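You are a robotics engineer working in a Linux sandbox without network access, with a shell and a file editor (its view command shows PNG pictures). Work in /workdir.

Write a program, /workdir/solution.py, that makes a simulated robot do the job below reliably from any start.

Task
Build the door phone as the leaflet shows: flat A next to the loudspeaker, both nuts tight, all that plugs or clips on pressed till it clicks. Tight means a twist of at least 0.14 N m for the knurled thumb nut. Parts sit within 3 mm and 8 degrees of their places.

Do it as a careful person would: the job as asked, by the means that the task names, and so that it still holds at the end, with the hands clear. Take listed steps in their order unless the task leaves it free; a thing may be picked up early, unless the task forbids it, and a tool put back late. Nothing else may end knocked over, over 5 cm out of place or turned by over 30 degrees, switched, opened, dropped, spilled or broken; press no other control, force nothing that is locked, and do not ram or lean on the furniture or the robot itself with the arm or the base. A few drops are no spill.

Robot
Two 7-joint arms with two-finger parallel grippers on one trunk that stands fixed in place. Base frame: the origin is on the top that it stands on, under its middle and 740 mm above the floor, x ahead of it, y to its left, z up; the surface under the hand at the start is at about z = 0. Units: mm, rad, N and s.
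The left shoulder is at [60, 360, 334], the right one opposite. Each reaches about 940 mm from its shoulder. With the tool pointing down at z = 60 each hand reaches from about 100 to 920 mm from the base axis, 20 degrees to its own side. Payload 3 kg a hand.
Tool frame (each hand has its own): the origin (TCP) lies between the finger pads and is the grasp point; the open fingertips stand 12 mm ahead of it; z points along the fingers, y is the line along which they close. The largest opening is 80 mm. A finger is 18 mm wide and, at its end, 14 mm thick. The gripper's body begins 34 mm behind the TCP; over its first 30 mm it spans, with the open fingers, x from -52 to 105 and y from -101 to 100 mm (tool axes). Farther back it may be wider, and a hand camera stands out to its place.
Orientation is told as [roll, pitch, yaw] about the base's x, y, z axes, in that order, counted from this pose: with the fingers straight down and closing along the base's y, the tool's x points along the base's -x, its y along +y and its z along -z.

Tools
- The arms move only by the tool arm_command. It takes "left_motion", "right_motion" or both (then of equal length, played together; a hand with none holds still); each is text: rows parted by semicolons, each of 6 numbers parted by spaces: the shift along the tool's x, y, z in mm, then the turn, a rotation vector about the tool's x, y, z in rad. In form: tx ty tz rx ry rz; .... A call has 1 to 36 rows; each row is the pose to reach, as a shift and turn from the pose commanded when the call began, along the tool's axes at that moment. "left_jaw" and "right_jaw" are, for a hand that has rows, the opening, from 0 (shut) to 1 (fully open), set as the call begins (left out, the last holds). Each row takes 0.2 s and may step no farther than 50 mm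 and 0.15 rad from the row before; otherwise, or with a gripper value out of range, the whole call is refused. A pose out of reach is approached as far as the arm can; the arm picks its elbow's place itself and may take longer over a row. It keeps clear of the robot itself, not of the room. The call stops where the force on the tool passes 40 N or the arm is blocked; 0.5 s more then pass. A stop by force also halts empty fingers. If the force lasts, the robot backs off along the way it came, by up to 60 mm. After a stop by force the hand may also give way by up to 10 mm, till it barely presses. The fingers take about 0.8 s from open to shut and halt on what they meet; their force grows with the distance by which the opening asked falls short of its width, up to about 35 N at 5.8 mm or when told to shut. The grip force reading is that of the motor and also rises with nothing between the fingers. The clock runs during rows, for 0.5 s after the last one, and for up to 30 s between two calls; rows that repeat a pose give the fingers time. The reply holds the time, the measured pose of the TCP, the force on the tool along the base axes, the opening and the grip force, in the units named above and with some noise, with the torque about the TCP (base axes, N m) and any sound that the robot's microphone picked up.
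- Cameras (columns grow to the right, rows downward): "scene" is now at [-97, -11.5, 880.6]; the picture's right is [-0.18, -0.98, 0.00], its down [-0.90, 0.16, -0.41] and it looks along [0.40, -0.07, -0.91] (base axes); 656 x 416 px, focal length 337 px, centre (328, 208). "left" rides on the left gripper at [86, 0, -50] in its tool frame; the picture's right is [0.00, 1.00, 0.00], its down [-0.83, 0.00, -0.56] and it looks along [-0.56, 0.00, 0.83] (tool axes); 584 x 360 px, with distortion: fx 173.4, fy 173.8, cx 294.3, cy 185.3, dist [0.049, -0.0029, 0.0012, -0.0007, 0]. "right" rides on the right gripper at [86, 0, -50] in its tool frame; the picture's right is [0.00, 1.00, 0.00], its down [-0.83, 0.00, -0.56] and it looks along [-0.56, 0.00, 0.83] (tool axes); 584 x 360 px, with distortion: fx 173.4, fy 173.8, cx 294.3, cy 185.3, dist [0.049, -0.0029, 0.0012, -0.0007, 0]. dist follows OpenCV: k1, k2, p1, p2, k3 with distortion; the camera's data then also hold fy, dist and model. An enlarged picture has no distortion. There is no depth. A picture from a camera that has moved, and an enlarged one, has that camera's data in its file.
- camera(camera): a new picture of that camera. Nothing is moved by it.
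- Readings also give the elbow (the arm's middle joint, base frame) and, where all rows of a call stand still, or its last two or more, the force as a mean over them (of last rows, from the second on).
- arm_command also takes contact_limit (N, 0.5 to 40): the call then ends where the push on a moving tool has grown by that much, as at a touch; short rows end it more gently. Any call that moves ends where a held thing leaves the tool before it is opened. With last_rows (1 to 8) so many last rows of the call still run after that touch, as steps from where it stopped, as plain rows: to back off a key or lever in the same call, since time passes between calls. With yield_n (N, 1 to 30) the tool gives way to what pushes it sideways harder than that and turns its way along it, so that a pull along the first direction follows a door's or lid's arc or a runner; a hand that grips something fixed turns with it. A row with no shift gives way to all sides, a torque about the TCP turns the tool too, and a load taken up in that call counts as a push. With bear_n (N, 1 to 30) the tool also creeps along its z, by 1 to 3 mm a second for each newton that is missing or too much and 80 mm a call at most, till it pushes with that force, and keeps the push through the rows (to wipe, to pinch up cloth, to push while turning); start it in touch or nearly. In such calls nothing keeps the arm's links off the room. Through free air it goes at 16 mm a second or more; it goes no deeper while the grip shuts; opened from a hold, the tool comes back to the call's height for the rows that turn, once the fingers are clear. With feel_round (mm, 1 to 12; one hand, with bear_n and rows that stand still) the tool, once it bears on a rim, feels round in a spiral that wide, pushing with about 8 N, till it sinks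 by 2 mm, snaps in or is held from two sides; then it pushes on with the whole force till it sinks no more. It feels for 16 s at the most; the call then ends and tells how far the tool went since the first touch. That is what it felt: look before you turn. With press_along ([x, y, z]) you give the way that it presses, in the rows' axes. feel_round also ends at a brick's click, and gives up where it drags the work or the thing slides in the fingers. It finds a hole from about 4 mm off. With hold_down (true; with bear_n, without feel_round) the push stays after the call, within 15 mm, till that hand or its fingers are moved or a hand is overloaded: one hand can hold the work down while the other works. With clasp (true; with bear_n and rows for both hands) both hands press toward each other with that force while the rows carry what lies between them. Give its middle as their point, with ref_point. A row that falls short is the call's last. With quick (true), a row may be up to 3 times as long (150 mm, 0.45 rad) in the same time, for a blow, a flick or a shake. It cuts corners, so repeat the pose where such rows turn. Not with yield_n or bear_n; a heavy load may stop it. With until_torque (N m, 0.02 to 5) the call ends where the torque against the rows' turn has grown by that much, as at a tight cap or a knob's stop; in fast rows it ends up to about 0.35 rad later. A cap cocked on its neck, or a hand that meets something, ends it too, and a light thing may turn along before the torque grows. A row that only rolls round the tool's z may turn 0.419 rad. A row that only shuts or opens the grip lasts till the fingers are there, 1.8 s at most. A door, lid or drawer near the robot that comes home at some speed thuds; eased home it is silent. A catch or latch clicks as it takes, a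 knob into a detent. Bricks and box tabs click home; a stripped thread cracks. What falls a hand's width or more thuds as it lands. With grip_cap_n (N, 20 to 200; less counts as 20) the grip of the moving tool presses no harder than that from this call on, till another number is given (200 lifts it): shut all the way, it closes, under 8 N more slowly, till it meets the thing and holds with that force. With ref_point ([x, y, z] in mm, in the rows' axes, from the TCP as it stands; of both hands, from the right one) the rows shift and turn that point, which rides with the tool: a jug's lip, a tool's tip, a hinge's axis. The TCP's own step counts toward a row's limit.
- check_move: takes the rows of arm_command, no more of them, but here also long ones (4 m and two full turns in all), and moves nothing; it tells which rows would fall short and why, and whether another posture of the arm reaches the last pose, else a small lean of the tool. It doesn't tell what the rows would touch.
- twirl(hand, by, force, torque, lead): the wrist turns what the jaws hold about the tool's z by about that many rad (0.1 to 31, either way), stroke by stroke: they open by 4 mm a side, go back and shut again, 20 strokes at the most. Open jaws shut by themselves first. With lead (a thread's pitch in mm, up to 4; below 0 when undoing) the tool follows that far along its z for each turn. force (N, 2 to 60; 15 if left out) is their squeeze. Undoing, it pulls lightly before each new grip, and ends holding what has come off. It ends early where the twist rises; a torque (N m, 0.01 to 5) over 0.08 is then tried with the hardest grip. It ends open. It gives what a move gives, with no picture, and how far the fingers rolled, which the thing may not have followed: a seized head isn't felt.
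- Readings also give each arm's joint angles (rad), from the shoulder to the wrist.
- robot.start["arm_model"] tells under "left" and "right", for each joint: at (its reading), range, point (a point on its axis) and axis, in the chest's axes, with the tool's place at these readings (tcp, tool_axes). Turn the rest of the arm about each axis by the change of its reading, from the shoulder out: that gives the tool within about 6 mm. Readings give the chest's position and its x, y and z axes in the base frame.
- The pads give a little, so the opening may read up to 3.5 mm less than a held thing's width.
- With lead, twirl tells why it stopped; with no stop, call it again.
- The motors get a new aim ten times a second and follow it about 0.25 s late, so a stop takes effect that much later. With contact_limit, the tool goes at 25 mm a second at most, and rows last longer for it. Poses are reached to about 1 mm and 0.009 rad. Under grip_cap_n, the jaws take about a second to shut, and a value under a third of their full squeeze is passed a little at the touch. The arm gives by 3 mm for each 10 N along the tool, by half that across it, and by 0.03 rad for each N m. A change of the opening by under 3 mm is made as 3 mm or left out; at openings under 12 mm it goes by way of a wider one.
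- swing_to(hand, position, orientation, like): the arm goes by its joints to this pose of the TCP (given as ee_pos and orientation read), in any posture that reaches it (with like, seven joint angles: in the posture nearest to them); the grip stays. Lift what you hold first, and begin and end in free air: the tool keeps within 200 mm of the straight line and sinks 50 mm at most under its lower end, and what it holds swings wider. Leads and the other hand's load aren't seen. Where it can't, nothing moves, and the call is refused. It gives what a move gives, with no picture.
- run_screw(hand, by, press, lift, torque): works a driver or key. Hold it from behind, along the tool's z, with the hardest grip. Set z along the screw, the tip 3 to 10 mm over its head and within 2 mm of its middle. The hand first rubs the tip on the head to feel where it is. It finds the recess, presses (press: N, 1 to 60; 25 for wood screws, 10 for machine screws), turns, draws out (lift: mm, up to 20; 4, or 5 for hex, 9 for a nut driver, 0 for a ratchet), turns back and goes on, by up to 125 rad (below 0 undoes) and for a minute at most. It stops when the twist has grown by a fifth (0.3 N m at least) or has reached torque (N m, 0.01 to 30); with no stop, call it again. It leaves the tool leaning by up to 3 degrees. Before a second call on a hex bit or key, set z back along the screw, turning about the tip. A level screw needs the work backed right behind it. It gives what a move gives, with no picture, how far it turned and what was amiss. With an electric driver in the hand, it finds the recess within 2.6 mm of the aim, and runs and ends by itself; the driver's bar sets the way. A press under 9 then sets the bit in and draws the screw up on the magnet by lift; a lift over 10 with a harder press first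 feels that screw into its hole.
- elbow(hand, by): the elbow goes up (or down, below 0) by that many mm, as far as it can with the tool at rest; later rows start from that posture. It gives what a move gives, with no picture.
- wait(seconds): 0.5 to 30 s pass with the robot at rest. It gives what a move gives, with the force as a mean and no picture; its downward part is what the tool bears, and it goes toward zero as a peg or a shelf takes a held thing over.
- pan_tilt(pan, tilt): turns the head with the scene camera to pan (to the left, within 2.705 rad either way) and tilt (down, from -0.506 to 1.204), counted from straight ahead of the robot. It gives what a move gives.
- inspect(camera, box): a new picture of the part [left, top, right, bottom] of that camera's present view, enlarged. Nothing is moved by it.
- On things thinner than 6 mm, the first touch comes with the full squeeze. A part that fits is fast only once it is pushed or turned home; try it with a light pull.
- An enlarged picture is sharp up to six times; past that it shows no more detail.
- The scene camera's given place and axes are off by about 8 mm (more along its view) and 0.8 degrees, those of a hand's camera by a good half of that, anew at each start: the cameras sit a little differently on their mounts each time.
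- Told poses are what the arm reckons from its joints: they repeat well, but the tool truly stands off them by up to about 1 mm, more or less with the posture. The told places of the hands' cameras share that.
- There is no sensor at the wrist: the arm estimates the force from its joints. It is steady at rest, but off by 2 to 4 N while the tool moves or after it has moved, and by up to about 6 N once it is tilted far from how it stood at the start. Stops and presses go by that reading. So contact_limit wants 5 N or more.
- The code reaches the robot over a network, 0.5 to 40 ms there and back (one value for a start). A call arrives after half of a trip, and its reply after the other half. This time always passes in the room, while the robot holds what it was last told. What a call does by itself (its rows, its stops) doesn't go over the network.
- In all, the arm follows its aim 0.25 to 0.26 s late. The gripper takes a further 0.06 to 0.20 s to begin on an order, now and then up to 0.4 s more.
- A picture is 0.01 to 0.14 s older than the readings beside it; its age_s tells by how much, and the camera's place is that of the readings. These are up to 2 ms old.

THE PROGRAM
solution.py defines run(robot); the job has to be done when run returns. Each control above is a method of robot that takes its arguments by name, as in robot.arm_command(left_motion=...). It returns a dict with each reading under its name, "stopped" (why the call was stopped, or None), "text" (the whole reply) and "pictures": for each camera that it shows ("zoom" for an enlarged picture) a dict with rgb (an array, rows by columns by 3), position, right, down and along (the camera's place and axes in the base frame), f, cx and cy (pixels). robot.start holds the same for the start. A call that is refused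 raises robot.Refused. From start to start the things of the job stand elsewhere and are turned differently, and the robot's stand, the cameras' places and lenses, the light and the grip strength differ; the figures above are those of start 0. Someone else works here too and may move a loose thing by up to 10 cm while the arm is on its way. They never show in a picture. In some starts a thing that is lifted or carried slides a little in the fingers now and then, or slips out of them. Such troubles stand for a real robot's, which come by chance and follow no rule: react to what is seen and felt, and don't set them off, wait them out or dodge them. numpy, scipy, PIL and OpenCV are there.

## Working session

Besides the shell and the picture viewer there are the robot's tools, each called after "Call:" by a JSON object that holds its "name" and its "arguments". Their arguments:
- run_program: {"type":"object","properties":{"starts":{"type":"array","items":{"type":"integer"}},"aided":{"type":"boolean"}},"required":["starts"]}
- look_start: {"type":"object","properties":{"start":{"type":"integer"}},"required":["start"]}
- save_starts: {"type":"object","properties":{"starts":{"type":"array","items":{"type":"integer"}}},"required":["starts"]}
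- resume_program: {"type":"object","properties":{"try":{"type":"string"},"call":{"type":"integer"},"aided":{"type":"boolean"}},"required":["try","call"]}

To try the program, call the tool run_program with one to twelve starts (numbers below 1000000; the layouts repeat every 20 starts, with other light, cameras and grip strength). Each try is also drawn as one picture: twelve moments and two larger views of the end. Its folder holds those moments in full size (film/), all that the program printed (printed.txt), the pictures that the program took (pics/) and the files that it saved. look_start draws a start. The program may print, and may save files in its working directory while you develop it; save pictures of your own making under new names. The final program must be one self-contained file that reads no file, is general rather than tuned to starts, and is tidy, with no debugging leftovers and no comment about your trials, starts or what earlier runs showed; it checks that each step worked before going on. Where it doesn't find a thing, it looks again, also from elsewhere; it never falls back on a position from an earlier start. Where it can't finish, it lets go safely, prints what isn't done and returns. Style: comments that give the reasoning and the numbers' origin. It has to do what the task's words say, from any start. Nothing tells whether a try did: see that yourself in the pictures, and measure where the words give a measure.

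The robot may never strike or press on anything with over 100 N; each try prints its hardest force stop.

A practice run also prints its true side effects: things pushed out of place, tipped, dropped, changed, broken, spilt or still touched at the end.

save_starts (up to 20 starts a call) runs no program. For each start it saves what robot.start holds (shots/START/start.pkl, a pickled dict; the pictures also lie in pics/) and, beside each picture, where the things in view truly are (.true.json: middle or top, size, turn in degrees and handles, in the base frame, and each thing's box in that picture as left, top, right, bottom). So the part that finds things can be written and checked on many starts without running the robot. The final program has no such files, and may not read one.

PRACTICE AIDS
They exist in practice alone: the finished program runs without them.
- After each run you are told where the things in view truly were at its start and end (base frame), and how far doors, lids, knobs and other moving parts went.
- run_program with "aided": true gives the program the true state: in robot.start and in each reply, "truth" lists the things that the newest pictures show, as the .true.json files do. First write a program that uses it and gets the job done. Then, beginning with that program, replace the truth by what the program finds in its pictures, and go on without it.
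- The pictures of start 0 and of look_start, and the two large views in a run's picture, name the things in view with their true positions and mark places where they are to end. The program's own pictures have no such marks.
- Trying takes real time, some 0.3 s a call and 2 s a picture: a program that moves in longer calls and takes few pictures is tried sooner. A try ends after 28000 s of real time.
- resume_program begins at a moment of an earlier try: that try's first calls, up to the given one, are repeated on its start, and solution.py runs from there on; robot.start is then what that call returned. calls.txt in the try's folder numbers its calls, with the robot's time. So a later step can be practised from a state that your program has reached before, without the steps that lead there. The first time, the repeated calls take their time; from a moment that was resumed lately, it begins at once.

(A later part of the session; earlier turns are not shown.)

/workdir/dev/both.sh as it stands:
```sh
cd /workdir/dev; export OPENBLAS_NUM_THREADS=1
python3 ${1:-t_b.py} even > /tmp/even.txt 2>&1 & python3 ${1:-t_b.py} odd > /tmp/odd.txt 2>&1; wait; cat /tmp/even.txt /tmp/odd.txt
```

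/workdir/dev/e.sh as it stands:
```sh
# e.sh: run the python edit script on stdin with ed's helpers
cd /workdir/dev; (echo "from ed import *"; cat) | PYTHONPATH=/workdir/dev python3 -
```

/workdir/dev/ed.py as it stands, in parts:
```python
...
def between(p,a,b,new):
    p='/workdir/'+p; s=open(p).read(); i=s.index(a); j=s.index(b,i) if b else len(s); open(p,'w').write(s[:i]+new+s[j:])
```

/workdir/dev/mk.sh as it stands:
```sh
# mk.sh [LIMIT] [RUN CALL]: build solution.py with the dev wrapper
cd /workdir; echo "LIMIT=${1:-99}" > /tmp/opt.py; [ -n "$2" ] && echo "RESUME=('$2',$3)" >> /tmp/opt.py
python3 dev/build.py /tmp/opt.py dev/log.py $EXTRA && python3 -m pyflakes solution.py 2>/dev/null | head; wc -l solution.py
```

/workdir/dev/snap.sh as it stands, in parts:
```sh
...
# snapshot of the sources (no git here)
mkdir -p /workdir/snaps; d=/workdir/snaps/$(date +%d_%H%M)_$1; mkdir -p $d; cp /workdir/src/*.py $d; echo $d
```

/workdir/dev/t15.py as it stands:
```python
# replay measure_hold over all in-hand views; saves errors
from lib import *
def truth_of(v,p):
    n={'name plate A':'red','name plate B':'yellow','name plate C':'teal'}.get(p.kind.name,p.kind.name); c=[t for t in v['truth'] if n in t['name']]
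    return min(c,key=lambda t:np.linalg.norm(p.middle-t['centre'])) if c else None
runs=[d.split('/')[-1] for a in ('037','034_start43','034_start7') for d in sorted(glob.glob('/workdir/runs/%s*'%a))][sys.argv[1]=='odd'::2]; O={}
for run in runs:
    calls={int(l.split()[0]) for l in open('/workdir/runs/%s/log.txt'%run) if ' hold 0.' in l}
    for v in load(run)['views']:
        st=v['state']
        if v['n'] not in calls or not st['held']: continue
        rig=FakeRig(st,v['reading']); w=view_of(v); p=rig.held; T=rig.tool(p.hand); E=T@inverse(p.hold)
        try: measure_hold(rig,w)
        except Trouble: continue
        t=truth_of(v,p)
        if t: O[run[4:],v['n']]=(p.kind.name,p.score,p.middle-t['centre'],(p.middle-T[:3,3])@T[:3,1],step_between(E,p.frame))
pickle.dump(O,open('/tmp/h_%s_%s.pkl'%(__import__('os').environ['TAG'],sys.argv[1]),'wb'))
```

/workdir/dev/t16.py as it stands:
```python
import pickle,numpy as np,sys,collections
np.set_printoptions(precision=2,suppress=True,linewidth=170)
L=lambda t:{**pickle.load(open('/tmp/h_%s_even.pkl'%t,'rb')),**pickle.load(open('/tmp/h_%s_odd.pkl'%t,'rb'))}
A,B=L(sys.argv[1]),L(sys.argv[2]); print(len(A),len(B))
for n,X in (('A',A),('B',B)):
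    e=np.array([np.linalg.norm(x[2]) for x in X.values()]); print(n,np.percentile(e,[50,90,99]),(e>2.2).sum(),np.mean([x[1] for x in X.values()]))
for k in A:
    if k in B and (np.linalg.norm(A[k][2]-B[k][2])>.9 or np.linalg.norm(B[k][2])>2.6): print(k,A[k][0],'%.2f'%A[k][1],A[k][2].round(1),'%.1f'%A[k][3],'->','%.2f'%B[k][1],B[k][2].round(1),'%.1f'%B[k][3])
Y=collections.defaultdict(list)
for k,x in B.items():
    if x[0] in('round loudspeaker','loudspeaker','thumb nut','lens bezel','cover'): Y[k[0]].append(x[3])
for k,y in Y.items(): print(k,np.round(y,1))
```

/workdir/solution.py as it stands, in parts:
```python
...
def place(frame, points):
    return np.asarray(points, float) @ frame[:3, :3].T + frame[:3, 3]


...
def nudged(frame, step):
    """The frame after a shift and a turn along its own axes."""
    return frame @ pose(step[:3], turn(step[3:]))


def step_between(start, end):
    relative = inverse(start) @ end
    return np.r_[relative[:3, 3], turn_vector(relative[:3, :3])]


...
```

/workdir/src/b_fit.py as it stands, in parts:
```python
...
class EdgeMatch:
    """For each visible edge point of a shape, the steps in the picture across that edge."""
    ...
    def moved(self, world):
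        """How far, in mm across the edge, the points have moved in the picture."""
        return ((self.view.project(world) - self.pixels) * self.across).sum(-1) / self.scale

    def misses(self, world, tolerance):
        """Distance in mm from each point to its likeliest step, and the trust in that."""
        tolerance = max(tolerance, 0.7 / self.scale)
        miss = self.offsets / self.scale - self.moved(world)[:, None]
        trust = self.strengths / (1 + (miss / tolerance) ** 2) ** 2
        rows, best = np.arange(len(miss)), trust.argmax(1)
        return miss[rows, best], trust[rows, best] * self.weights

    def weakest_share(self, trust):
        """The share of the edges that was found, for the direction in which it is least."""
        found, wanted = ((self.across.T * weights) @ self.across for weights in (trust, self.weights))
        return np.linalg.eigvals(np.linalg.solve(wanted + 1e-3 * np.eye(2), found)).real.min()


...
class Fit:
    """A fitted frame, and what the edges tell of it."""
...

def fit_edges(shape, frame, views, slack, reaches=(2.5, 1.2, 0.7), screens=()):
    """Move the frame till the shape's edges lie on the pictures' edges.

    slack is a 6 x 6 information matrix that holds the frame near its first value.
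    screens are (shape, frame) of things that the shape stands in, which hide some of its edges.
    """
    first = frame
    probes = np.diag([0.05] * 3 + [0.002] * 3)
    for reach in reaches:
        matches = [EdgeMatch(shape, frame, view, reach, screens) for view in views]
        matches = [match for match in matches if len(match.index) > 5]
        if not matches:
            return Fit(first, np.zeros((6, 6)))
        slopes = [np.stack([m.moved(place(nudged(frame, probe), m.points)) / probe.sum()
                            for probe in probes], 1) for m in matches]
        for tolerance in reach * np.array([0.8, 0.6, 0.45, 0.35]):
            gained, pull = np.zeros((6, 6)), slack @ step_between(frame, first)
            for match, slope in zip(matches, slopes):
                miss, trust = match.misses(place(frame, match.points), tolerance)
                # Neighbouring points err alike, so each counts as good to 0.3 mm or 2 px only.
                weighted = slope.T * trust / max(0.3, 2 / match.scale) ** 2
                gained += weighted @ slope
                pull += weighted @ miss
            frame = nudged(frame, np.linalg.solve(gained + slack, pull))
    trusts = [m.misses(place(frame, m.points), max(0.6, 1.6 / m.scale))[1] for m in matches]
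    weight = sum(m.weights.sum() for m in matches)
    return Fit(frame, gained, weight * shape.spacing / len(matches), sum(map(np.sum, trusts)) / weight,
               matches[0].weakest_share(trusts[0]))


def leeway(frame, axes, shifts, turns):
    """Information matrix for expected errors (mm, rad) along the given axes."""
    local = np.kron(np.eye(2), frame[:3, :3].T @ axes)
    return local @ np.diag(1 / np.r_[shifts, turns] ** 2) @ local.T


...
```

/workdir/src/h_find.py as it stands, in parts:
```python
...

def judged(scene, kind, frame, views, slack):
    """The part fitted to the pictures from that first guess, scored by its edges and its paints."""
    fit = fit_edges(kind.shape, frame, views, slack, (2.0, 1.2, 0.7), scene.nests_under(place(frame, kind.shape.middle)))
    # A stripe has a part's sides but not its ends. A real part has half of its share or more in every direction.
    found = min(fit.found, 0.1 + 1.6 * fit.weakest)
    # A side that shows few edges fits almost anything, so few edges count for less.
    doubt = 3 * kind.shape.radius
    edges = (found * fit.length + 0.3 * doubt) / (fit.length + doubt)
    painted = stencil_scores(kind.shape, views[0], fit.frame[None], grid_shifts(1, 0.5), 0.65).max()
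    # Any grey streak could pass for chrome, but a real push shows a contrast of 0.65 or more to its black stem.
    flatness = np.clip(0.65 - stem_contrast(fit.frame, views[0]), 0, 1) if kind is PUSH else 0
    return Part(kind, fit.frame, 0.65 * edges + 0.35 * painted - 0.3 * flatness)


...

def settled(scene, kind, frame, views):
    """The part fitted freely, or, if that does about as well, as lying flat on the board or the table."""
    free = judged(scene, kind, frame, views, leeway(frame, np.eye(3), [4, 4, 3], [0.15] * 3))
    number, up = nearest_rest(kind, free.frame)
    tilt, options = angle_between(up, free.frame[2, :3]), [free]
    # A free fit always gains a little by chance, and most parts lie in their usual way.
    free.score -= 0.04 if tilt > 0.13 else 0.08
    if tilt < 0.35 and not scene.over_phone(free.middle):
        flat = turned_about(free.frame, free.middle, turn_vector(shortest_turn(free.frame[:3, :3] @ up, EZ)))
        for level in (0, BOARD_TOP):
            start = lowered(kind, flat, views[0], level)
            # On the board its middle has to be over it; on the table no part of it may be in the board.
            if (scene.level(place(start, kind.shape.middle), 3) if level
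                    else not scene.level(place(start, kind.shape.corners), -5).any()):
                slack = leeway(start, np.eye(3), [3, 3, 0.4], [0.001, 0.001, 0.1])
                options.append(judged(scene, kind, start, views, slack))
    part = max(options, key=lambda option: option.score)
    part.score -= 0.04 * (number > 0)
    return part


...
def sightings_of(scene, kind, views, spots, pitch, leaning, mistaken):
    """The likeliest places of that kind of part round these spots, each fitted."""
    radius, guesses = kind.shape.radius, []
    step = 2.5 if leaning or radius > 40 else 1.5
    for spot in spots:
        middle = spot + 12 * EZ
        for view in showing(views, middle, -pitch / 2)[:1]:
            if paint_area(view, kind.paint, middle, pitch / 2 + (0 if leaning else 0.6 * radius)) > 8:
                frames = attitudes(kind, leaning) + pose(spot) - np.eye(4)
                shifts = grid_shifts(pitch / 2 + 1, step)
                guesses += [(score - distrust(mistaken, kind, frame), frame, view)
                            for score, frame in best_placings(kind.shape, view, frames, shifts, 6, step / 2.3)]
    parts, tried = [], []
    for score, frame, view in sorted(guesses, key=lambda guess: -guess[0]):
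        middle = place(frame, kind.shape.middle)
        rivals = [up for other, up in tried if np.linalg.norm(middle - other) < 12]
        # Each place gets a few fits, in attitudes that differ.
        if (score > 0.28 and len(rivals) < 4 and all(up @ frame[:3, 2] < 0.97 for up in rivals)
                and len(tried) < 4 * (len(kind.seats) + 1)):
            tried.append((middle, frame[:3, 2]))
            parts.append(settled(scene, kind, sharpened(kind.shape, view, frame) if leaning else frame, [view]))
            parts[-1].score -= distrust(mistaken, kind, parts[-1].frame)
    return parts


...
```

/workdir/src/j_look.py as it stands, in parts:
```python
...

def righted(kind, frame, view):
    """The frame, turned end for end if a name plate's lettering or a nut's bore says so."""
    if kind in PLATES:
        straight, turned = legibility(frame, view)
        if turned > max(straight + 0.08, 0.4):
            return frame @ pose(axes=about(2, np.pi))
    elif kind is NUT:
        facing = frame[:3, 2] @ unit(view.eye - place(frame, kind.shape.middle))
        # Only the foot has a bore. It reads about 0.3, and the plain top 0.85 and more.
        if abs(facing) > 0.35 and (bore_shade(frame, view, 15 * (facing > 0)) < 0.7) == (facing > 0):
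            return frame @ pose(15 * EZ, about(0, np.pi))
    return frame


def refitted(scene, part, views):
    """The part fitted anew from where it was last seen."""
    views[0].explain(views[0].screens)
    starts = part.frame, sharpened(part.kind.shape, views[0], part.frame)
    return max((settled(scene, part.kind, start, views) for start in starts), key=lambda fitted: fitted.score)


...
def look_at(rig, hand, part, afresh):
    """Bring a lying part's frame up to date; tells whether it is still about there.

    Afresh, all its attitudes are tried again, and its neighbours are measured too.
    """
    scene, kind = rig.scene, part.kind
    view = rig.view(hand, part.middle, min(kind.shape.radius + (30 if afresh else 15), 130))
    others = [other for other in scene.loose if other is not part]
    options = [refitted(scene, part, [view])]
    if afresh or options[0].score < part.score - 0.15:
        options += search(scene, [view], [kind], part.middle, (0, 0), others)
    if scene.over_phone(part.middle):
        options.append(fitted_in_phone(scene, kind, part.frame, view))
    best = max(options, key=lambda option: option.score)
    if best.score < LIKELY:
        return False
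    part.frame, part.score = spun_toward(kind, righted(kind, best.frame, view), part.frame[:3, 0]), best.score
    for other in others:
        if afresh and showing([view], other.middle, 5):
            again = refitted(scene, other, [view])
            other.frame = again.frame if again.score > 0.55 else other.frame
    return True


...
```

```bash
cd /workdir; bash dev/snap.sh pre_tidy >/dev/null; cat src/a_geom.py; sed -n '60,135p' src/b_fit.py
```

```text
import contextlib
import functools
import itertools
from dataclasses import dataclass

import cv2
import numpy as np
from scipy.optimize import least_squares
from scipy.spatial.transform import Rotation

# ---------------------------------------------------------------------------
# Poses: 4 x 4 matrices, mm and rad
# ---------------------------------------------------------------------------

EX, EY, EZ = np.eye(3)
DOWN = np.diag([-1.0, 1.0, -1.0])  # the tool's axes at orientation [0, 0, 0]


def pose(position=(0, 0, 0), axes=None):
    result = np.eye(4)
    result[:3, 3] = position
    if axes is not None:
        result[:3, :3] = axes
    return result


def turn(vector):
    return Rotation.from_rotvec(vector).as_matrix()


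def turn_vector(axes):
    return Rotation.from_matrix(axes).as_rotvec()


def inverse(frame):
    return pose(-frame[:3, :3].T @ frame[:3, 3], frame[:3, :3].T)


def place(frame, points):
    return np.asarray(points, float) @ frame[:3, :3].T + frame[:3, 3]


def shifted(frame, shift):
    return pose(frame[:3, 3] + shift, frame[:3, :3])


def nudged(frame, step):
    """The frame after a shift and a turn along its own axes."""
    return frame @ pose(step[:3], turn(step[3:]))


def step_between(start, end):
    relative = inverse(start) @ end
    return np.r_[relative[:3, 3], turn_vector(relative[:3, :3])]


def differs(one, other, shift, angle):
    step = step_between(one, other)
    return np.linalg.norm(step[:3]) > shift or np.linalg.norm(step[3:]) > angle


def unit(vector):
    return vector / np.maximum(np.linalg.norm(vector, axis=-1, keepdims=True), 1e-9)


def angle_between(a, b):
    return np.arccos(np.clip(unit(a) @ unit(b), -1, 1))


def shortest_turn(a, b):
    """The least rotation that takes direction a to direction b."""
    axis = np.cross(a, b)
    if np.linalg.norm(axis) < 1e-6:
        axis = np.cross(a, EX if abs(a[0]) < 0.9 else EY)
    return turn(unit(axis) * angle_between(a, b))


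def frame_along(z, y_hint):
    x = unit(np.cross(y_hint, z))
    return np.c_[x, np.cross(unit(z), x), unit(z)]


# ---------------------------------------------------------------------------
# Shapes: outlines swept along z, with sample points on edges and faces
# ---------------------------------------------------------------------------


def ring(diameter, z, at=(0, 0), sides=24):
    angle = np.arange(sides) * 2 * np.pi / sides
    return np.c_[at[0] + diameter / 2 * np.cos(angle),
                 at[1] + diameter / 2 * np.sin(angle), np.full(sides, float(z))]


def rect(width, length, z, at=(0, 0)):
    corners = np.array([[1, 1], [-1, 1], [-1, -1], [1, -1]]) * [width / 2, length / 2]
    return np.c_[corners + at, np.full(4, float(z))]


def sweep(*items):
    """Faces between successive outlines: outline, colour, outline, ...

    The outlines run anticlockwise and follow the surface from below, up the
    outside and in over the top. A colour at either end closes that end.
    Returns a list of (corners, colour).
    """
    faces = []
    for i, colour in enumerate(items):
        if not isinstance(colour, str):
            continue
        if i == 0:
            faces.append((items[1][::-1], colour))
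        elif i == len(items) - 1:
            faces.append((items[-2], colour))
        else:
            low, high = items[i - 1], items[i + 1]
            for k in range(len(low)):
                faces.append((np.array([low[k - 1], low[k], high[k], high[k - 1]]), colour))
    return faces


# Radius of the edges of the moulded bodies, by their paint. Left out, it would put a part 2 mm too far away.
FILLETS = {"green": 1.0, "blue": 1.5, "red": 1.2, "yellow": 1.2, "teal": 1.2}


class Shape:
    """A surface of flat convex faces, and what a camera sees of it. The backing's edges don't count."""

    def __init__(self, faces, spacing=1.0, backing=()):
        self.faces, self.spacing = faces, spacing
        triangles, self.colours, edges = [], [], {}
        for corners, colour in [*faces, *backing]:
            triangles += [corners[[0, k - 1, k]] for k in range(2, len(corners))]
            self.colours += [colour] * (len(corners) - 2)
        for corners, colour in faces:
            normal = unit(np.cross(corners, np.roll(corners, -1, 0)).sum(0))
            for k in range(len(corners)):
                ends = corners[k - 1], corners[k]
                key = frozenset(tuple(np.round(end, 3)) for end in ends)
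                edges.setdefault(key, (ends, []))[1].append((normal, colour))
        self.triangles = np.array(triangles)
        self.colours = np.array(self.colours)
        self.corners = np.unique(self.triangles.reshape(-1, 3), axis=0)
        self.middle = (self.corners.min(0) + self.corners.max(0)) / 2
        self.radius = np.linalg.norm(self.corners - self.middle, axis=1).max()

        self.ends = np.array([ends for ends, _ in edges.values()])
        sides = [(met[0], met[-1], len(met)) for _, met in edges.values()]
        normals = np.array([[a[0], b[0]] for a, b, _ in sides])
        # Facets of a round wall (15 degrees apart) show only as its outline.
        crease = np.array([count == 1 or a[1] != b[1] or a[0] @ b[0] < 0.8
                           for a, b, count in sides])
        fillets = np.array([FILLETS.get(a[1], 0) * (count == 2 and a[1] == b[1]) for a, b, count in sides])
        run = self.ends[:, 1] - self.ends[:, 0]
        length = np.linalg.norm(run, axis=1)
        counts = np.maximum(1, np.round(length / spacing)).astype(int)
        self.edge = np.repeat(np.arange(len(counts)), counts)
        self.share = np.concatenate([(np.arange(n) + 0.5) / n for n in counts])
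        self.points = self.ends[self.edge, 0] + self.share[:, None] * run[self.edge]
        self.tangents = unit(run)[self.edge]
        self.normals, self.crease, self.fillets = normals[self.edge], crease[self.edge], fillets[self.edge]
        self.weights = (length / counts / spacing)[self.edge]

    def hits(self, eye, targets):
        """First face on the ray from eye to each target: (share of the way, index)."""
        a = self.triangles[:, 0] - eye
        b, c = self.triangles[:, 1] - eye, self.triangles[:, 2] - eye
        normal = np.cross(b - a, c - a)
        depth = (a * normal).sum(1)
        front = np.flatnonzero(depth < 0)
        a, b, c, rays = a[front], b[front], c[front], targets - eye
        ray, face = np.nonzero((rays @ np.cross(a, b).T <= 0) & (rays @ np.cross(b, c).T <= 0)
                               & (rays @ np.cross(c, a).T <= 0))
        face = front[face]
        share = depth[face] / np.minimum((rays[ray] * normal[face]).sum(1), -1e-9)
        shares, faces = np.full(len(rays), np.inf), np.zeros(len(rays), int)
        nearest_last = np.argsort(-share)
        shares[ray[nearest_last]], faces[ray[nearest_last]] = share[nearest_last], face[nearest_last]
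        return shares, faces

    def hides(self, eye, targets, slack=0.4):
        return self.hits(eye, targets)[0] < 1 - slack / np.linalg.norm(targets - eye, axis=1)

    def visible_edges(self, eye, among=True):
        facing = np.einsum("nij,nj->ni", self.normals, eye - self.points) > 0
        shown = np.flatnonzero(np.where(self.crease, facing.any(1), facing[:, 0] != facing[:, 1]) & among)
        return shown[~self.hides(eye, self.points[shown])]

    def apparent(self, index, eye):
        """Where these edge points show: a fillet's outline is where the sight grazes it, else its middle."""
        points, normals = self.points[index], self.normals[index]
        outward, grazing = normals.sum(1), unit(np.cross(self.tangents[index], points - eye))
        grazing *= np.sign((grazing * outward).sum(1, keepdims=True))
        both_seen = (np.einsum("nij,nj->ni", normals, eye - points) > 0).all(1, keepdims=True)
        return points + self.fillets[index, None] * (np.where(both_seen, unit(outward), grazing) - outward)

    def colours_seen(self, eye, targets):
        """The colour on the ray to each target; "" where it misses the shape."""
        share, index = self.hits(eye, targets)
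        return np.where(np.isfinite(share), self.colours[index], "")
    levels = cv2.GaussianBlur(np.log(rgb + 30), (0, 0), 0.8)
    dx, dy = (cv2.Sobel(levels, -1, *order, scale=1 / 8) for order in ((1, 0), (0, 1)))
    xx, xy, yy = (dx * dx).sum(2), (dx * dy).sum(2), (dy * dy).sum(2)
    # Grain and soft shadows stay under 0.03 a pixel; a part's outline has 0.12 and more.
    strength = np.clip((np.sqrt(xx + yy) - 0.03) / 0.1, 0, 1)
    for angle in np.arange(EDGE_WAYS) * 2 * np.pi / EDGE_WAYS:
        aligned = ((xx - yy) * np.cos(angle) + 2 * xy * np.sin(angle)) / (xx + yy + 1e-9)
        yield cv2.blur((strength * np.clip(aligned, 0, 1) ** 2).astype(np.float32), (3, 3))


class View:
    """A picture with its camera's frame (x right, y down, z along the view)."""

    def __init__(self, picture, frame):
        self.rgb = np.ascontiguousarray(picture["rgb"]).astype(np.float32)
        self.frame = frame
        self.focal = np.array([picture["f"], picture.get("fy", picture["f"])])
        # The told centre counts from the picture's edge, arrays from the first pixel's middle.
        self.centre = np.array([picture["cx"], picture["cy"]]) - 0.5
        self.bend = picture.get("dist", (0, 0))[:2]
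        self.size = np.array(self.rgb.shape[1::-1])
        self.screens = []  # (shape, frame) of things that may stand in the way
        self.forget_cues()
        self.explain([])

    @property
    def eye(self):
        return self.frame[:3, 3]

    def project(self, points):
        local = (points - self.eye) @ self.frame[:3, :3]
        flat = local[..., :2] / np.maximum(local[..., 2:], 1.0)
        spread = np.minimum((flat ** 2).sum(-1, keepdims=True), 8.0)
        return self.centre + self.focal * flat * (1 + spread * (self.bend[0] + spread * self.bend[1]))

    def inside(self, pixels, margin=0):
        return ((pixels >= margin) & (pixels <= self.size - 1 - margin)).all(-1)

    def scale(self, point):
        """Pixels a millimetre at that point."""
        return self.focal[0] / max((point - self.eye) @ self.frame[:3, 2], 1.0)

    def sample(self, pixels):
        pixels = pixels.astype(np.float32)
        return cv2.remap(self.rgb, pixels[..., 0], pixels[..., 1], cv2.INTER_LINEAR,
                         borderMode=cv2.BORDER_REPLICATE)

    def cues(self, point, cell):
        """Maps of edges and paints (0 to 255), with pixels of about cell mm at that point; and their scale."""
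        shrink = 1 / max(1, round(self.scale(point) * cell))
        if shrink not in self.all_cues:
            rgb = cv2.resize(self.rgb, None, fx=shrink, fy=shrink, interpolation=cv2.INTER_AREA)
            smooth = cv2.GaussianBlur(rgb, (0, 0), 0.7)
            foreign = off_board(smooth)
            paints = (foreign * likeness(smooth, paint) * (gleam(smooth) if paint == "chrome" else 1) for paint in PAINTS)
            maps = itertools.chain(edge_maps(rgb), paints)
            self.all_cues[shrink] = np.array([np.uint8(255 * one) for one in maps])
        if shrink not in self.open_cues:
            maps = self.all_cues[shrink]
            maps = maps * cv2.resize(self.unexplained, maps.shape[:0:-1], interpolation=cv2.INTER_NEAREST)
            self.open_cues[shrink] = np.pad(maps, ((0, 0), (MARGIN, MARGIN), (MARGIN, MARGIN)))
        return self.open_cues[shrink], shrink

    def forget_cues(self):
        self.all_cues, self.open_cues = {}, {}

    def explain(self, things):
        """Blank out these (shape, frame) and no others, so that a search doesn't take them for something else."""
        covered = np.zeros(self.rgb.shape[:2], np.uint8)
        for shape, frame in things:
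            triangles = place(frame, shape.triangles)
            ahead = ((triangles - self.eye) @ self.frame[:3, 2] > 10).all(1)
            for corners in np.round(self.project(triangles[ahead])).astype(np.int32):
                cv2.fillConvexPoly(covered, corners, 1)
        self.unexplained = 1 - cv2.dilate(covered, np.ones((5, 5)))
        self.open_cues = {}
```

```bash
cd /workdir; sed -n '135,182p' src/b_fit.py; sed -n '272,300p' src/b_fit.py; sed -n '/^def best_placings/,$p' src/b_fit.py; sed -n '1,50p' src/c_shapes.py; sed -n '22,140p' src/g_setup.py | sed -n '/^def find_bench/,$p'; sed -n '1,16p' src/g_setup.py
```

```text
        self.open_cues = {}

    def clear(self, points, screens=()):
        """Which of these points neither the view's own screens nor these hide."""
        shown = np.ones(len(points), bool)
        for shape, frame in [*self.screens, *screens]:
            back = inverse(frame)
            shown &= ~shape.hides(place(back, self.eye), place(back, points))
        return shown


def mosaic(views, centre, reach, scale=1.7):
    """Pictures from one standpoint, joined into one that looks straight down on centre +- reach (x, y)."""
    eye, size = views[0].eye, np.round(2 * scale * np.array(reach)).astype(int)
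    corner = centre[:2] + np.array(reach) * [-1, 1]
    column, row = np.meshgrid(*(np.arange(count) + 0.5 for count in size))
    ground = np.stack([corner[0] + column / scale, corner[1] - row / scale, 0 * row], -1)

    def blended(strip):
        total, weights = 0, 0
        for view in views:
            pixels = view.project(strip)
            # Each picture fades out toward its border, so that no seam shows; sharper ones count more.
            room = np.minimum(pixels, view.size - 1 - pixels).min(-1, keepdims=True)
            weight = np.exp(np.clip(room, -150, 25) / 4) * view.focal[0] ** 6
            total, weights = total + weight * view.sample(pixels), weights + weight
        return np.float32(total / weights)

    rgb = np.vstack([blended(strip) for strip in np.array_split(ground, 16)])
    cx, cy = scale * (eye[:2] - corner) * [1, -1]
    joined = View({"rgb": rgb, "f": scale * eye[2], "cx": cx, "cy": cy}, pose(eye, np.diag([1.0, -1, -1])))
    joined.screens = views[0].screens
    return joined


class EdgeMatch:
    """For each visible edge point of a shape, the steps in the picture across that edge."""

    CHOICES = 3

    def __init__(self, shape, frame, view, reach, screens):
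        self.view = view
        eye = place(inverse(frame), view.eye)
        index = shape.visible_edges(eye, view.inside(view.project(place(frame, shape.points)), 3))
        self.index = index = index[view.clear(place(frame, shape.points[index]), screens)]
        if not len(index):
            return
        self.points = shape.apparent(index, eye)
    weight = sum(m.weights.sum() for m in matches)
    return Fit(frame, gained, weight * shape.spacing / len(matches), sum(map(np.sum, trusts)) / weight,
               matches[0].weakest_share(trusts[0]))


def leeway(frame, axes, shifts, turns):
    """Information matrix for expected errors (mm, rad) along the given axes."""
    local = np.kron(np.eye(2), frame[:3, :3].T @ axes)
    return local @ np.diag(1 / np.r_[shifts, turns] ** 2) @ local.T


# ---------------------------------------------------------------------------
# Searching a picture for a shape
# ---------------------------------------------------------------------------


def spread_directions(count):
    height = 1 - (2 * np.arange(count) + 1) / count
    angle = np.arange(count) * np.pi * (3 - np.sqrt(5))
    return np.c_[np.sqrt(1 - height ** 2) * np.cos(angle), np.sqrt(1 - height ** 2) * np.sin(angle), height]


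SIGHT_LINES = spread_directions(400)  # 10 degrees apart
EDGE_MARKS, FACE_MARKS, RIM_MARKS = 64, 48, 24


def picked(weights, count):
    """So many indices, spread evenly over the weights."""
    total = np.cumsum(weights)
def best_placings(shape, view, frames, shifts, count, cell=0.65):
    """The likeliest few of these frames, each with its best shift, as (score, frame)."""
    frames = np.array(frames)
    scores = stencil_scores(shape, view, frames, shifts, cell)
    order = np.argsort(-scores.max(1))[:count]
    return [(scores[k].max(), shifted(frames[k], shifts[scores[k].argmax()])) for k in order]


# ---------------------------------------------------------------------------
# What the things look like. All sizes were measured in enlarged pictures.
# A part's frame has its origin under its foot and is turned as the chassis is
# when the part sits right: x runs from the TOP end down the door phone.
# ---------------------------------------------------------------------------

CAMERA_X, SPEAKER_X, FLATS_X, FOB_X, STUD_X = -90, -48, (-8, 24, 56), 92, 122
PLATE_Y, PUSH_Y = 9, -15.5
BOARD_SIZE, BOARD_TOP = (720, 270), 9.0
DECAL = 0.05  # prints lie this much above their face


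def solid(outline, size, low, high, colour, at=(0, 0)):
    return sweep(colour, outline(*size, low, at), colour, outline(*size, high, at), colour)


def socket(outline, outer, inner, floor, top, colour, at, lead=0.0):
    """A wall round a hole, with a bevel that leads into it."""
    mouth = [outline(*np.add(inner, 2 * lead), top, at), colour] if lead else []
    return sweep(outline(*outer, floor, at), colour, outline(*outer, top, at), colour, *mouth,
                 outline(*inner, top - 1.2 * lead, at), colour, outline(*inner, floor, at))


def base_faces():
    return solid(rect, (284, 66), 0, 4, "dark") + solid(rect, (270, 52), 4, 10, "dark")


def socket_faces():
    faces = (socket(rect, (27, 27), (20.7, 20.7), 10, 16, "cream", (CAMERA_X, 0), 1)
             + socket(ring, (43.2,), (37,), 10, 15, "cream", (SPEAKER_X, 0), 1)
             + socket(rect, (25, 33), (18.7, 26.7), 10, 16, "cream", (FOB_X, 0), 1))
    for x in FLATS_X:
        faces += socket(rect, (16, 28), (11.6, 23.7), 10, 18, "cream", (x, PLATE_Y), 1)
        faces += socket(ring, (14.2,), (8.6,), 10, 18, "cream", (x, PUSH_Y), 1)
    for at in ((-STUD_X, 0), (STUD_X, 0)):
        faces += sweep(ring(9.6, 10, at), "dark", ring(9.6, 31, at), "dark", ring(5, 31, at), "steel",
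                       ring(5, 40.5, at), "steel", ring(3, 42, at), "steel")
    return faces


def camera_faces():
    return (solid(rect, (20, 20), 0, 5, "dark") + solid(rect, (30, 30), 5, 17, "green")
            + sweep(ring(13.9, 17), "dark", ring(13.9, 28.3), "dark", ring(12.5, 29), "dark", ring(8, 29.2), "glass")
            + [(rect(18, 4, 17 + DECAL, (0, -12)), "white")])


def speaker_faces():
    return sweep("steel", ring(36, 0), "steel", ring(36, 15), "steel", ring(31, 15), "dark", ring(10, 15), "grey")
def find_bench(rig):
    """The chassis and the leaflet behind it as the scene camera sees them, good to about 15 mm."""
    scene, ahead = rig.scene, pose([340, 0, BOARD_TOP], turn(-EZ * np.pi / 2))
    for pan in (None, 0.0, 0.4, -0.4):
        if pan is not None:
            rig.call("pan_tilt", pan=pan, tilt=1.1)
            rig.lenses["scene"] = rig.call("camera", camera="scene")["pictures"]["scene"]
        score, chassis = spot(FIXTURE, rig.view("scene", ahead[:3, 3] + 40 * EX, 300), ahead, (140, 210))
        if score > 0.4:
            scene.chassis, behind = chassis, chassis @ pose([0, BOARD_MIDDLE[1] + BOARD_SIZE[1] / 2, -BOARD_TOP])
            view = rig.view("scene", place(behind, [0, 50, 90]), 230)
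            score, scene.leaflet = spot(LEAFLET, view, behind, (0, 140))
            if score > 0.3:
                return
    raise Trouble("the chassis or the leaflet isn't in sight")


def aimed(rig, hand, point, distance, axes, angle):
    """The tool's pose that puts the point so far from its camera, at that angle to the fingers."""
    sight = np.array([-np.sin(angle), 0, np.cos(angle)])
    return pose(point - axes @ (rig.camera_mount(hand)[:3, 3] + distance * sight), axes)


def solve_mounts(rig, sightings):
    """Camera mounts and the chassis' place that best explain all sightings."""
    first = levelled(rig.scene.chassis)

    def unpacked(x):
        mounts = {hand: nudged(rig.told_mounts[hand], step) @ inverse(rig.told_mounts[hand])
                  for hand, step in zip(HANDS, (x[:6], x[6:12]))}
        return mounts, nudged(first, x[12:])

    # A mount is off by about 4 mm and 0.5 degrees; the chassis lies level on the board.
    spread = np.r_[np.tile([4, 4, 4, 0.008, 0.008, 0.008], 2), 30, 30, 0.3, 0.001, 0.001, 0.1]

    def misfit(x):
        corrections, chassis = unpacked(x)
        return np.concatenate([x / spread] + [weight @ step_between(seen, inverse(tool @ corrections[hand]) @ chassis)
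                                              for hand, tool, seen, weight in sightings])

    solution = least_squares(misfit, np.zeros(18), x_scale=spread, loss="soft_l1", f_scale=2)
    rig.corrections, rig.scene.chassis = unpacked(solution.x)


def calibrate(rig, hand, sightings):
    """Look at both ends of the chassis, from far and near and from three sides."""
    scene, good = rig.scene, 0
    room = Blocks(scene.blocks())
    # (distance, angle of sight, turn of the hand, end of the chassis)
    looks = ((300, 0.45, 0, 0), (190, 0.6, 1, 1), (190, 0.6, 0, -1), (280, 0.45, -1, 1), (190, 0.6, -1, -1))
    for distance, angle, side, end in looks:
        options = []
        for along, lean, extra in itertools.product((70, 30, -20), (0, 0.25), (0, 0.35, -0.35)):
            point = place(scene.chassis, [along * end, 0, 16])
            yaw = side * HANDS[hand] * np.pi / 2 + extra
            tool = aimed(rig, hand, point, distance, turn(EZ * yaw) @ turn(EY * lean) @ DOWN, angle)
            cost = rig.posture(hand, tool, room)[0] + (70 - along) / 50 + lean + abs(extra)
            options.append((cost, point, tool))
        cost, point, tool = min(options, key=lambda option: option[0])
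        if cost == np.inf:
            continue
        try:
            rig.travel(hand, tool)
        except Trouble:
            continue
        view = rig.view(hand, point, 0.3 * distance)
        fit = track(assembly(scene.seated), scene.chassis, view, *((24, 5) if good else (60, 8)))
        if fit.found > 0.55:
            # The arm itself stands off its told pose by about 0.4 mm and 0.002 rad.
            doubt = np.linalg.inv(fit.information + 1e-3 * np.eye(6)) + np.diag([0.4] * 3 + [0.002] * 3) ** 2
            tool = rig.tool(hand)
            sightings.append((hand, tool, inverse(tool @ rig.corrections[hand]) @ fit.frame,
                              np.linalg.cholesky(np.linalg.inv(doubt)).T))
            solve_mounts(rig, sightings)
            good += 1
    if good < 3:
        raise Trouble(f"the {hand} camera couldn't be calibrated on the chassis")


def balance(view, chassis):
    """Each camera has its own exposure and cast: bring the board to its usual green, and return the gains for that."""
    shifts = grid_shifts(BOARD_SIZE[0] / 2, 10)
    pixels = view.project(place(chassis, shifts[np.abs(shifts[:, 1]) < BOARD_SIZE[1] / 2] + [*BOARD_MIDDLE, 0]))
    gains = np.float32(BOARD_GREEN) / np.median(view.sample(pixels[None, view.inside(pixels)])[0], 0)
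    view.rgb = np.float32(view.rgb * gains)
    return gains


def survey_view(rig, hand, offset):
    """One picture from above of this hand's half of the board, the table round it and the whole chassis."""
    middle = place(rig.scene.chassis, [-190 * HANDS[hand], 40, -BOARD_TOP]) + [*offset, 0]
    axes = turn(EY * 0.35) @ DOWN
    rig.travel(hand, pose(middle + [0, 45 * HANDS[hand], 400] - axes @ rig.camera_mount(hand)[:3, 3], axes))
    tiles = [rig.view(hand, middle + [dx, dy, 0], 122) for dx in (-115, 105) for dy in (-235, 0, 235)]
    view = mosaic(tiles, middle, (235, 390))
    rig.gains[hand] = rig.gains[hand] * balance(view, rig.scene.chassis)
    return view


def measure_leaflet(rig, hand):
    """Parts may lie close to the leaflet, so its place is taken again, from where this hand made its survey."""
    view = rig.view(hand, place(rig.scene.leaflet, [0, 70, 130]), 260)
    fit = track(LEAFLET, rig.scene.leaflet, view, 30)
    if fit.found > 0.5:
        rig.scene.leaflet = fit.frame


# ---------------------------------------------------------------------------
# Finding the chassis and calibrating the hands' cameras on it
# ---------------------------------------------------------------------------


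def yawed(frame, angle):
    return pose(frame[:3, 3], turn(EZ * angle) @ frame[:3, :3])


def levelled(chassis):
    return pose([*chassis[:2, 3], BOARD_TOP], frame_along(EZ, chassis[:3, 1] * [1, 1, 0]))


def track(shape, frame, view, reach, height=0.5):
```

```bash
cd /workdir; cat dev/build.py; head -5 solution.py; bash dev/e.sh <<'EOF'
between('src/b_fit.py','def fit_edges(','def leeway(','''def fit_edges(shape, frame, view, slack, reaches=(2.5, 1.2, 0.7), screens=()):
    """Move the frame till the shape's edges lie on the picture's edges.

    slack is a 6 x 6 information matrix that holds the frame near its first value.
    screens are (shape, frame) of things that the shape stands in, which hide some of its edges.
    """
    first = frame
    probes = np.diag([0.05] * 3 + [0.002] * 3)
    for reach in reaches:
        match = EdgeMatch(shape, frame, view, reach, screens)
        if len(match.index) <= 5:
            return Fit(first, np.zeros((6, 6)))
        slope = np.stack([match.moved(place(nudged(frame, probe), match.points)) / probe.sum() for probe in probes], 1)
        for tolerance in reach * np.array([0.8, 0.6, 0.45, 0.35]):
            miss, trust = match.misses(place(frame, match.points), tolerance)
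            # Neighbouring points err alike, so each counts as good to 0.3 mm or 2 px only.
            weighted = slope.T * trust / max(0.3, 2 / match.scale) ** 2
            gained, pull = weighted @ slope, weighted @ miss + slack @ step_between(frame, first)
            frame = nudged(frame, np.linalg.solve(gained + slack, pull))
    _, trust = match.misses(place(frame, match.points), max(0.6, 1.6 / match.scale))
    weight = match.weights.sum()
    return Fit(frame, gained, weight * shape.spacing, trust.sum() / weight, match.weakest_share(trust))


''')
import re,glob
for f in glob.glob('/workdir/src/*.py'):
    s=open(f).read(); t=re.sub(r'(fit_edges\([^\n]*?), \[view\]',r'\1, view',s)
    if f.endswith('h_find.py'):
        t=t.replace('frame, views, slack','frame, view, slack').replace('views[0]','view').replace('kind, frame, views)','kind, frame, view)').replace('start, views, slack','start, view, slack').replace('kind, frame, views, leeway','kind, frame, view, leeway').replace('else frame, [view]))','else frame, view))').replace('fitted to the pictures from','fitted to the picture from')
    if f.endswith('j_look.py'):
        t=t.replace('views[0]','view').replace('part, views)','part, view)').replace('start, views)','start, view)').replace('part, [view])','part, view)').replace('other, [view])','other, view)')
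    if t!=s: open(f,'w').write(t)
EOF
grep -n "views" src/*.py | cut -c1-150; grep -n "def fit_edges" -B3 -A3 src/b_fit.py; grep -n "^def leeway" src/b_fit.py; grep -c "\[view\]" src/*.py; grep -n "\[view\]" src/*.py | cut -c1-160
```

```text
import glob,sys
def source(skip=()):
    return ''.join(open(f).read() for f in sorted(glob.glob('/workdir/src/[a-z]*.py')) if not any(s in f for s in skip))
if __name__=='__main__':
    open('/workdir/solution.py','w').write(source()+''.join('\n\n'+open(f).read() for f in sys.argv[1:]))
import contextlib
import functools
import itertools
from dataclasses import dataclass

src/b_fit.py:146:def mosaic(views, centre, reach, scale=1.7):
src/b_fit.py:148:    eye, size = views[0].eye, np.round(2 * scale * np.array(reach)).astype(int)
src/b_fit.py:155:        for view in views:
src/b_fit.py:166:    joined.screens = views[0].screens
src/h_find.py:111:def showing(views, point, margin):
src/h_find.py:112:    """The views that show the point with so many mm to spare, the nearest first."""
src/h_find.py:113:    return sorted((view for view in views if view.inside(view.project(point), margin * view.scale(point))),
src/h_find.py:132:def sightings_of(scene, kind, views, spots, pitch, leaning, mistaken):
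src/h_find.py:138:        for view in showing(views, middle, -pitch / 2)[:1]:
src/h_find.py:165:def search(scene, views, wanted, centre, reach, known, mistaken=(), least=LIKELY, anywhere=False):
src/h_find.py:182:            for view in views:
src/h_find.py:184:            sightings += sightings_of(scene, kind, views, spots, pitch, leaning, mistaken)
src/h_find.py:189:    for view in views:
src/l_job.py:19:def survey(scene, views, wanted, least=FAINT, anywhere=False):
src/l_job.py:21:    scene.loose += search(scene, views, wanted, centre, (200, 540), scene.loose, scene.mistaken, least, anywhere)
src/l_job.py:30:            sightings, views, offset = [], [], next(rig.scene.standpoints)
src/l_job.py:33:                views.append(survey_view(rig, hand, offset))
src/l_job.py:35:            return survey(rig.scene, views, missing_kinds(rig))
src/l_job.py:52:    views = [survey_view(rig, hand, offset) for hand in HANDS]
src/l_job.py:55:    survey(scene, views, missing_kinds(rig))
src/l_job.py:58:        survey(scene, views, [kind], POSSIBLE, anywhere=True)
244-    weakest: float = 0.0  # that share in the worst direction
245-
246-
247:def fit_edges(shape, frame, view, slack, reaches=(2.5, 1.2, 0.7), screens=()):
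248-    """Move the frame till the shape's edges lie on the picture's edges.
249-
250-    slack is a 6 x 6 information matrix that holds the frame near its first value.
271:def leeway(frame, axes, shifts, turns):
src/a_geom.py:0
src/b_fit.py:0
src/c_shapes.py:0
src/d_parts.py:0
src/e_arm.py:0
src/f_rig.py:0
src/g_setup.py:0
src/h_find.py:0
src/i_plan.py:0
src/j_look.py:2
src/k_handle.py:0
src/l_job.py:1
src/j_look.py:79:        options += search(scene, [view], [kind], part.middle, (0, 0), others)
src/j_look.py:87:        if afresh and showing([view], other.middle, 5):
src/l_job.py:48:        scene.loose += search(scene, [view], missing_kinds(rig), spot, (130, 130), scene.loose, scene.mistaken)
```

```bash
cd /workdir; python3 - <<'E'
s=open('src/a_geom.py').read()
doc='''"""Builds the door phone as its leaflet shows.

Every part is known by its shape and paints. The hands' cameras are calibrated on the chassis and
then find the parts by fitting those shapes to their pictures. Each part is taken in a way that lets
it go into its seat, if need be by way of the other hand or of the table. Over the seat, part and
socket are measured in one picture; the part is felt in and pressed till it clicks, or twirled
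tight. After a mishap the step goes on from whatever a new look shows.
"""

'''
open('src/a_geom.py','w').write(doc+s)
E
python3 dev/build.py && python3 -m pyflakes solution.py; cd dev; TAG=new2 bash both.sh t15.py; python3 t16.py new new2 | head -5; cat t_look.py | head -20; cd ..; bash dev/mk.sh 99; bash dev/snap.sh tidy1
```

```text
522 522
A [0.97 1.59 2.1 ] 5 0.8393106676983604
B [0.97 1.59 2.1 ] 5 0.8393106676983604
('start44', 559) lens bezel 0.80 [ 2.1  1.5 -1.1] -0.1 -> 0.80 [ 2.1  1.5 -1.1] -0.1
start44 [ 0.5  0.3 -0.   0.2  0.7  0.2 -0.6 -0.6 -0.6  0.2  0.5  0.5  0.6  0.1 -0.1]
# t_look.py even|odd|RUNS : replay the logged close looks
import os
from bn import *
import lib
runs=[d.split('/')[-2] for d in sorted(glob.glob('/workdir/runs/029*/log.pkl')+glob.glob('/workdir/runs/03[24]*/log.pkl'))]
runs=runs[0::2] if sys.argv[1]=='even' else runs[1::2] if sys.argv[1]=='odd' else sys.argv[1:]
IM=[]
for run in runs:
    D,S=surveys(run)
    if len(S)<2 or not D['states']: continue
    ch=D['states'][min(D['states'])]['chassis']; gains={s['tiles'][0]['camera']:balance(mosaic_of(s),ch) for s in S[:2]}; o={}; n=0
    for v in D['views']:
        sc=scene_of(v['state']); P=[p for p in sc.loose if np.allclose(p.middle,v['point'])]
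        if not P or v['half'] not in (min(P[0].kind.shape.radius+30,130),min(P[0].kind.shape.radius+15,130)): continue
        p=P[0]; v['gain']=gains[v['camera']]; rig=FakeRig(v['state'],v['reading']); rig.scene=sc; rig.view=lambda *a:view_of(v)
        T=[t for t in v['truth'] if truth_name(p.kind) in t['name']]; d0=err(T,p.kind,p.middle)[0] if T else 99
        if d0>40:
            n+=1
            if n>5: continue
        lib.LIKELY=0; sc.loose=sc.loose; ok=lib.look_at(rig,v['camera'],p,v['half']==min(p.kind.shape.radius+30,130))
2758 solution.py
/workdir/snaps/02_0642_tidy1
python3.13: No module named pyflakes
```

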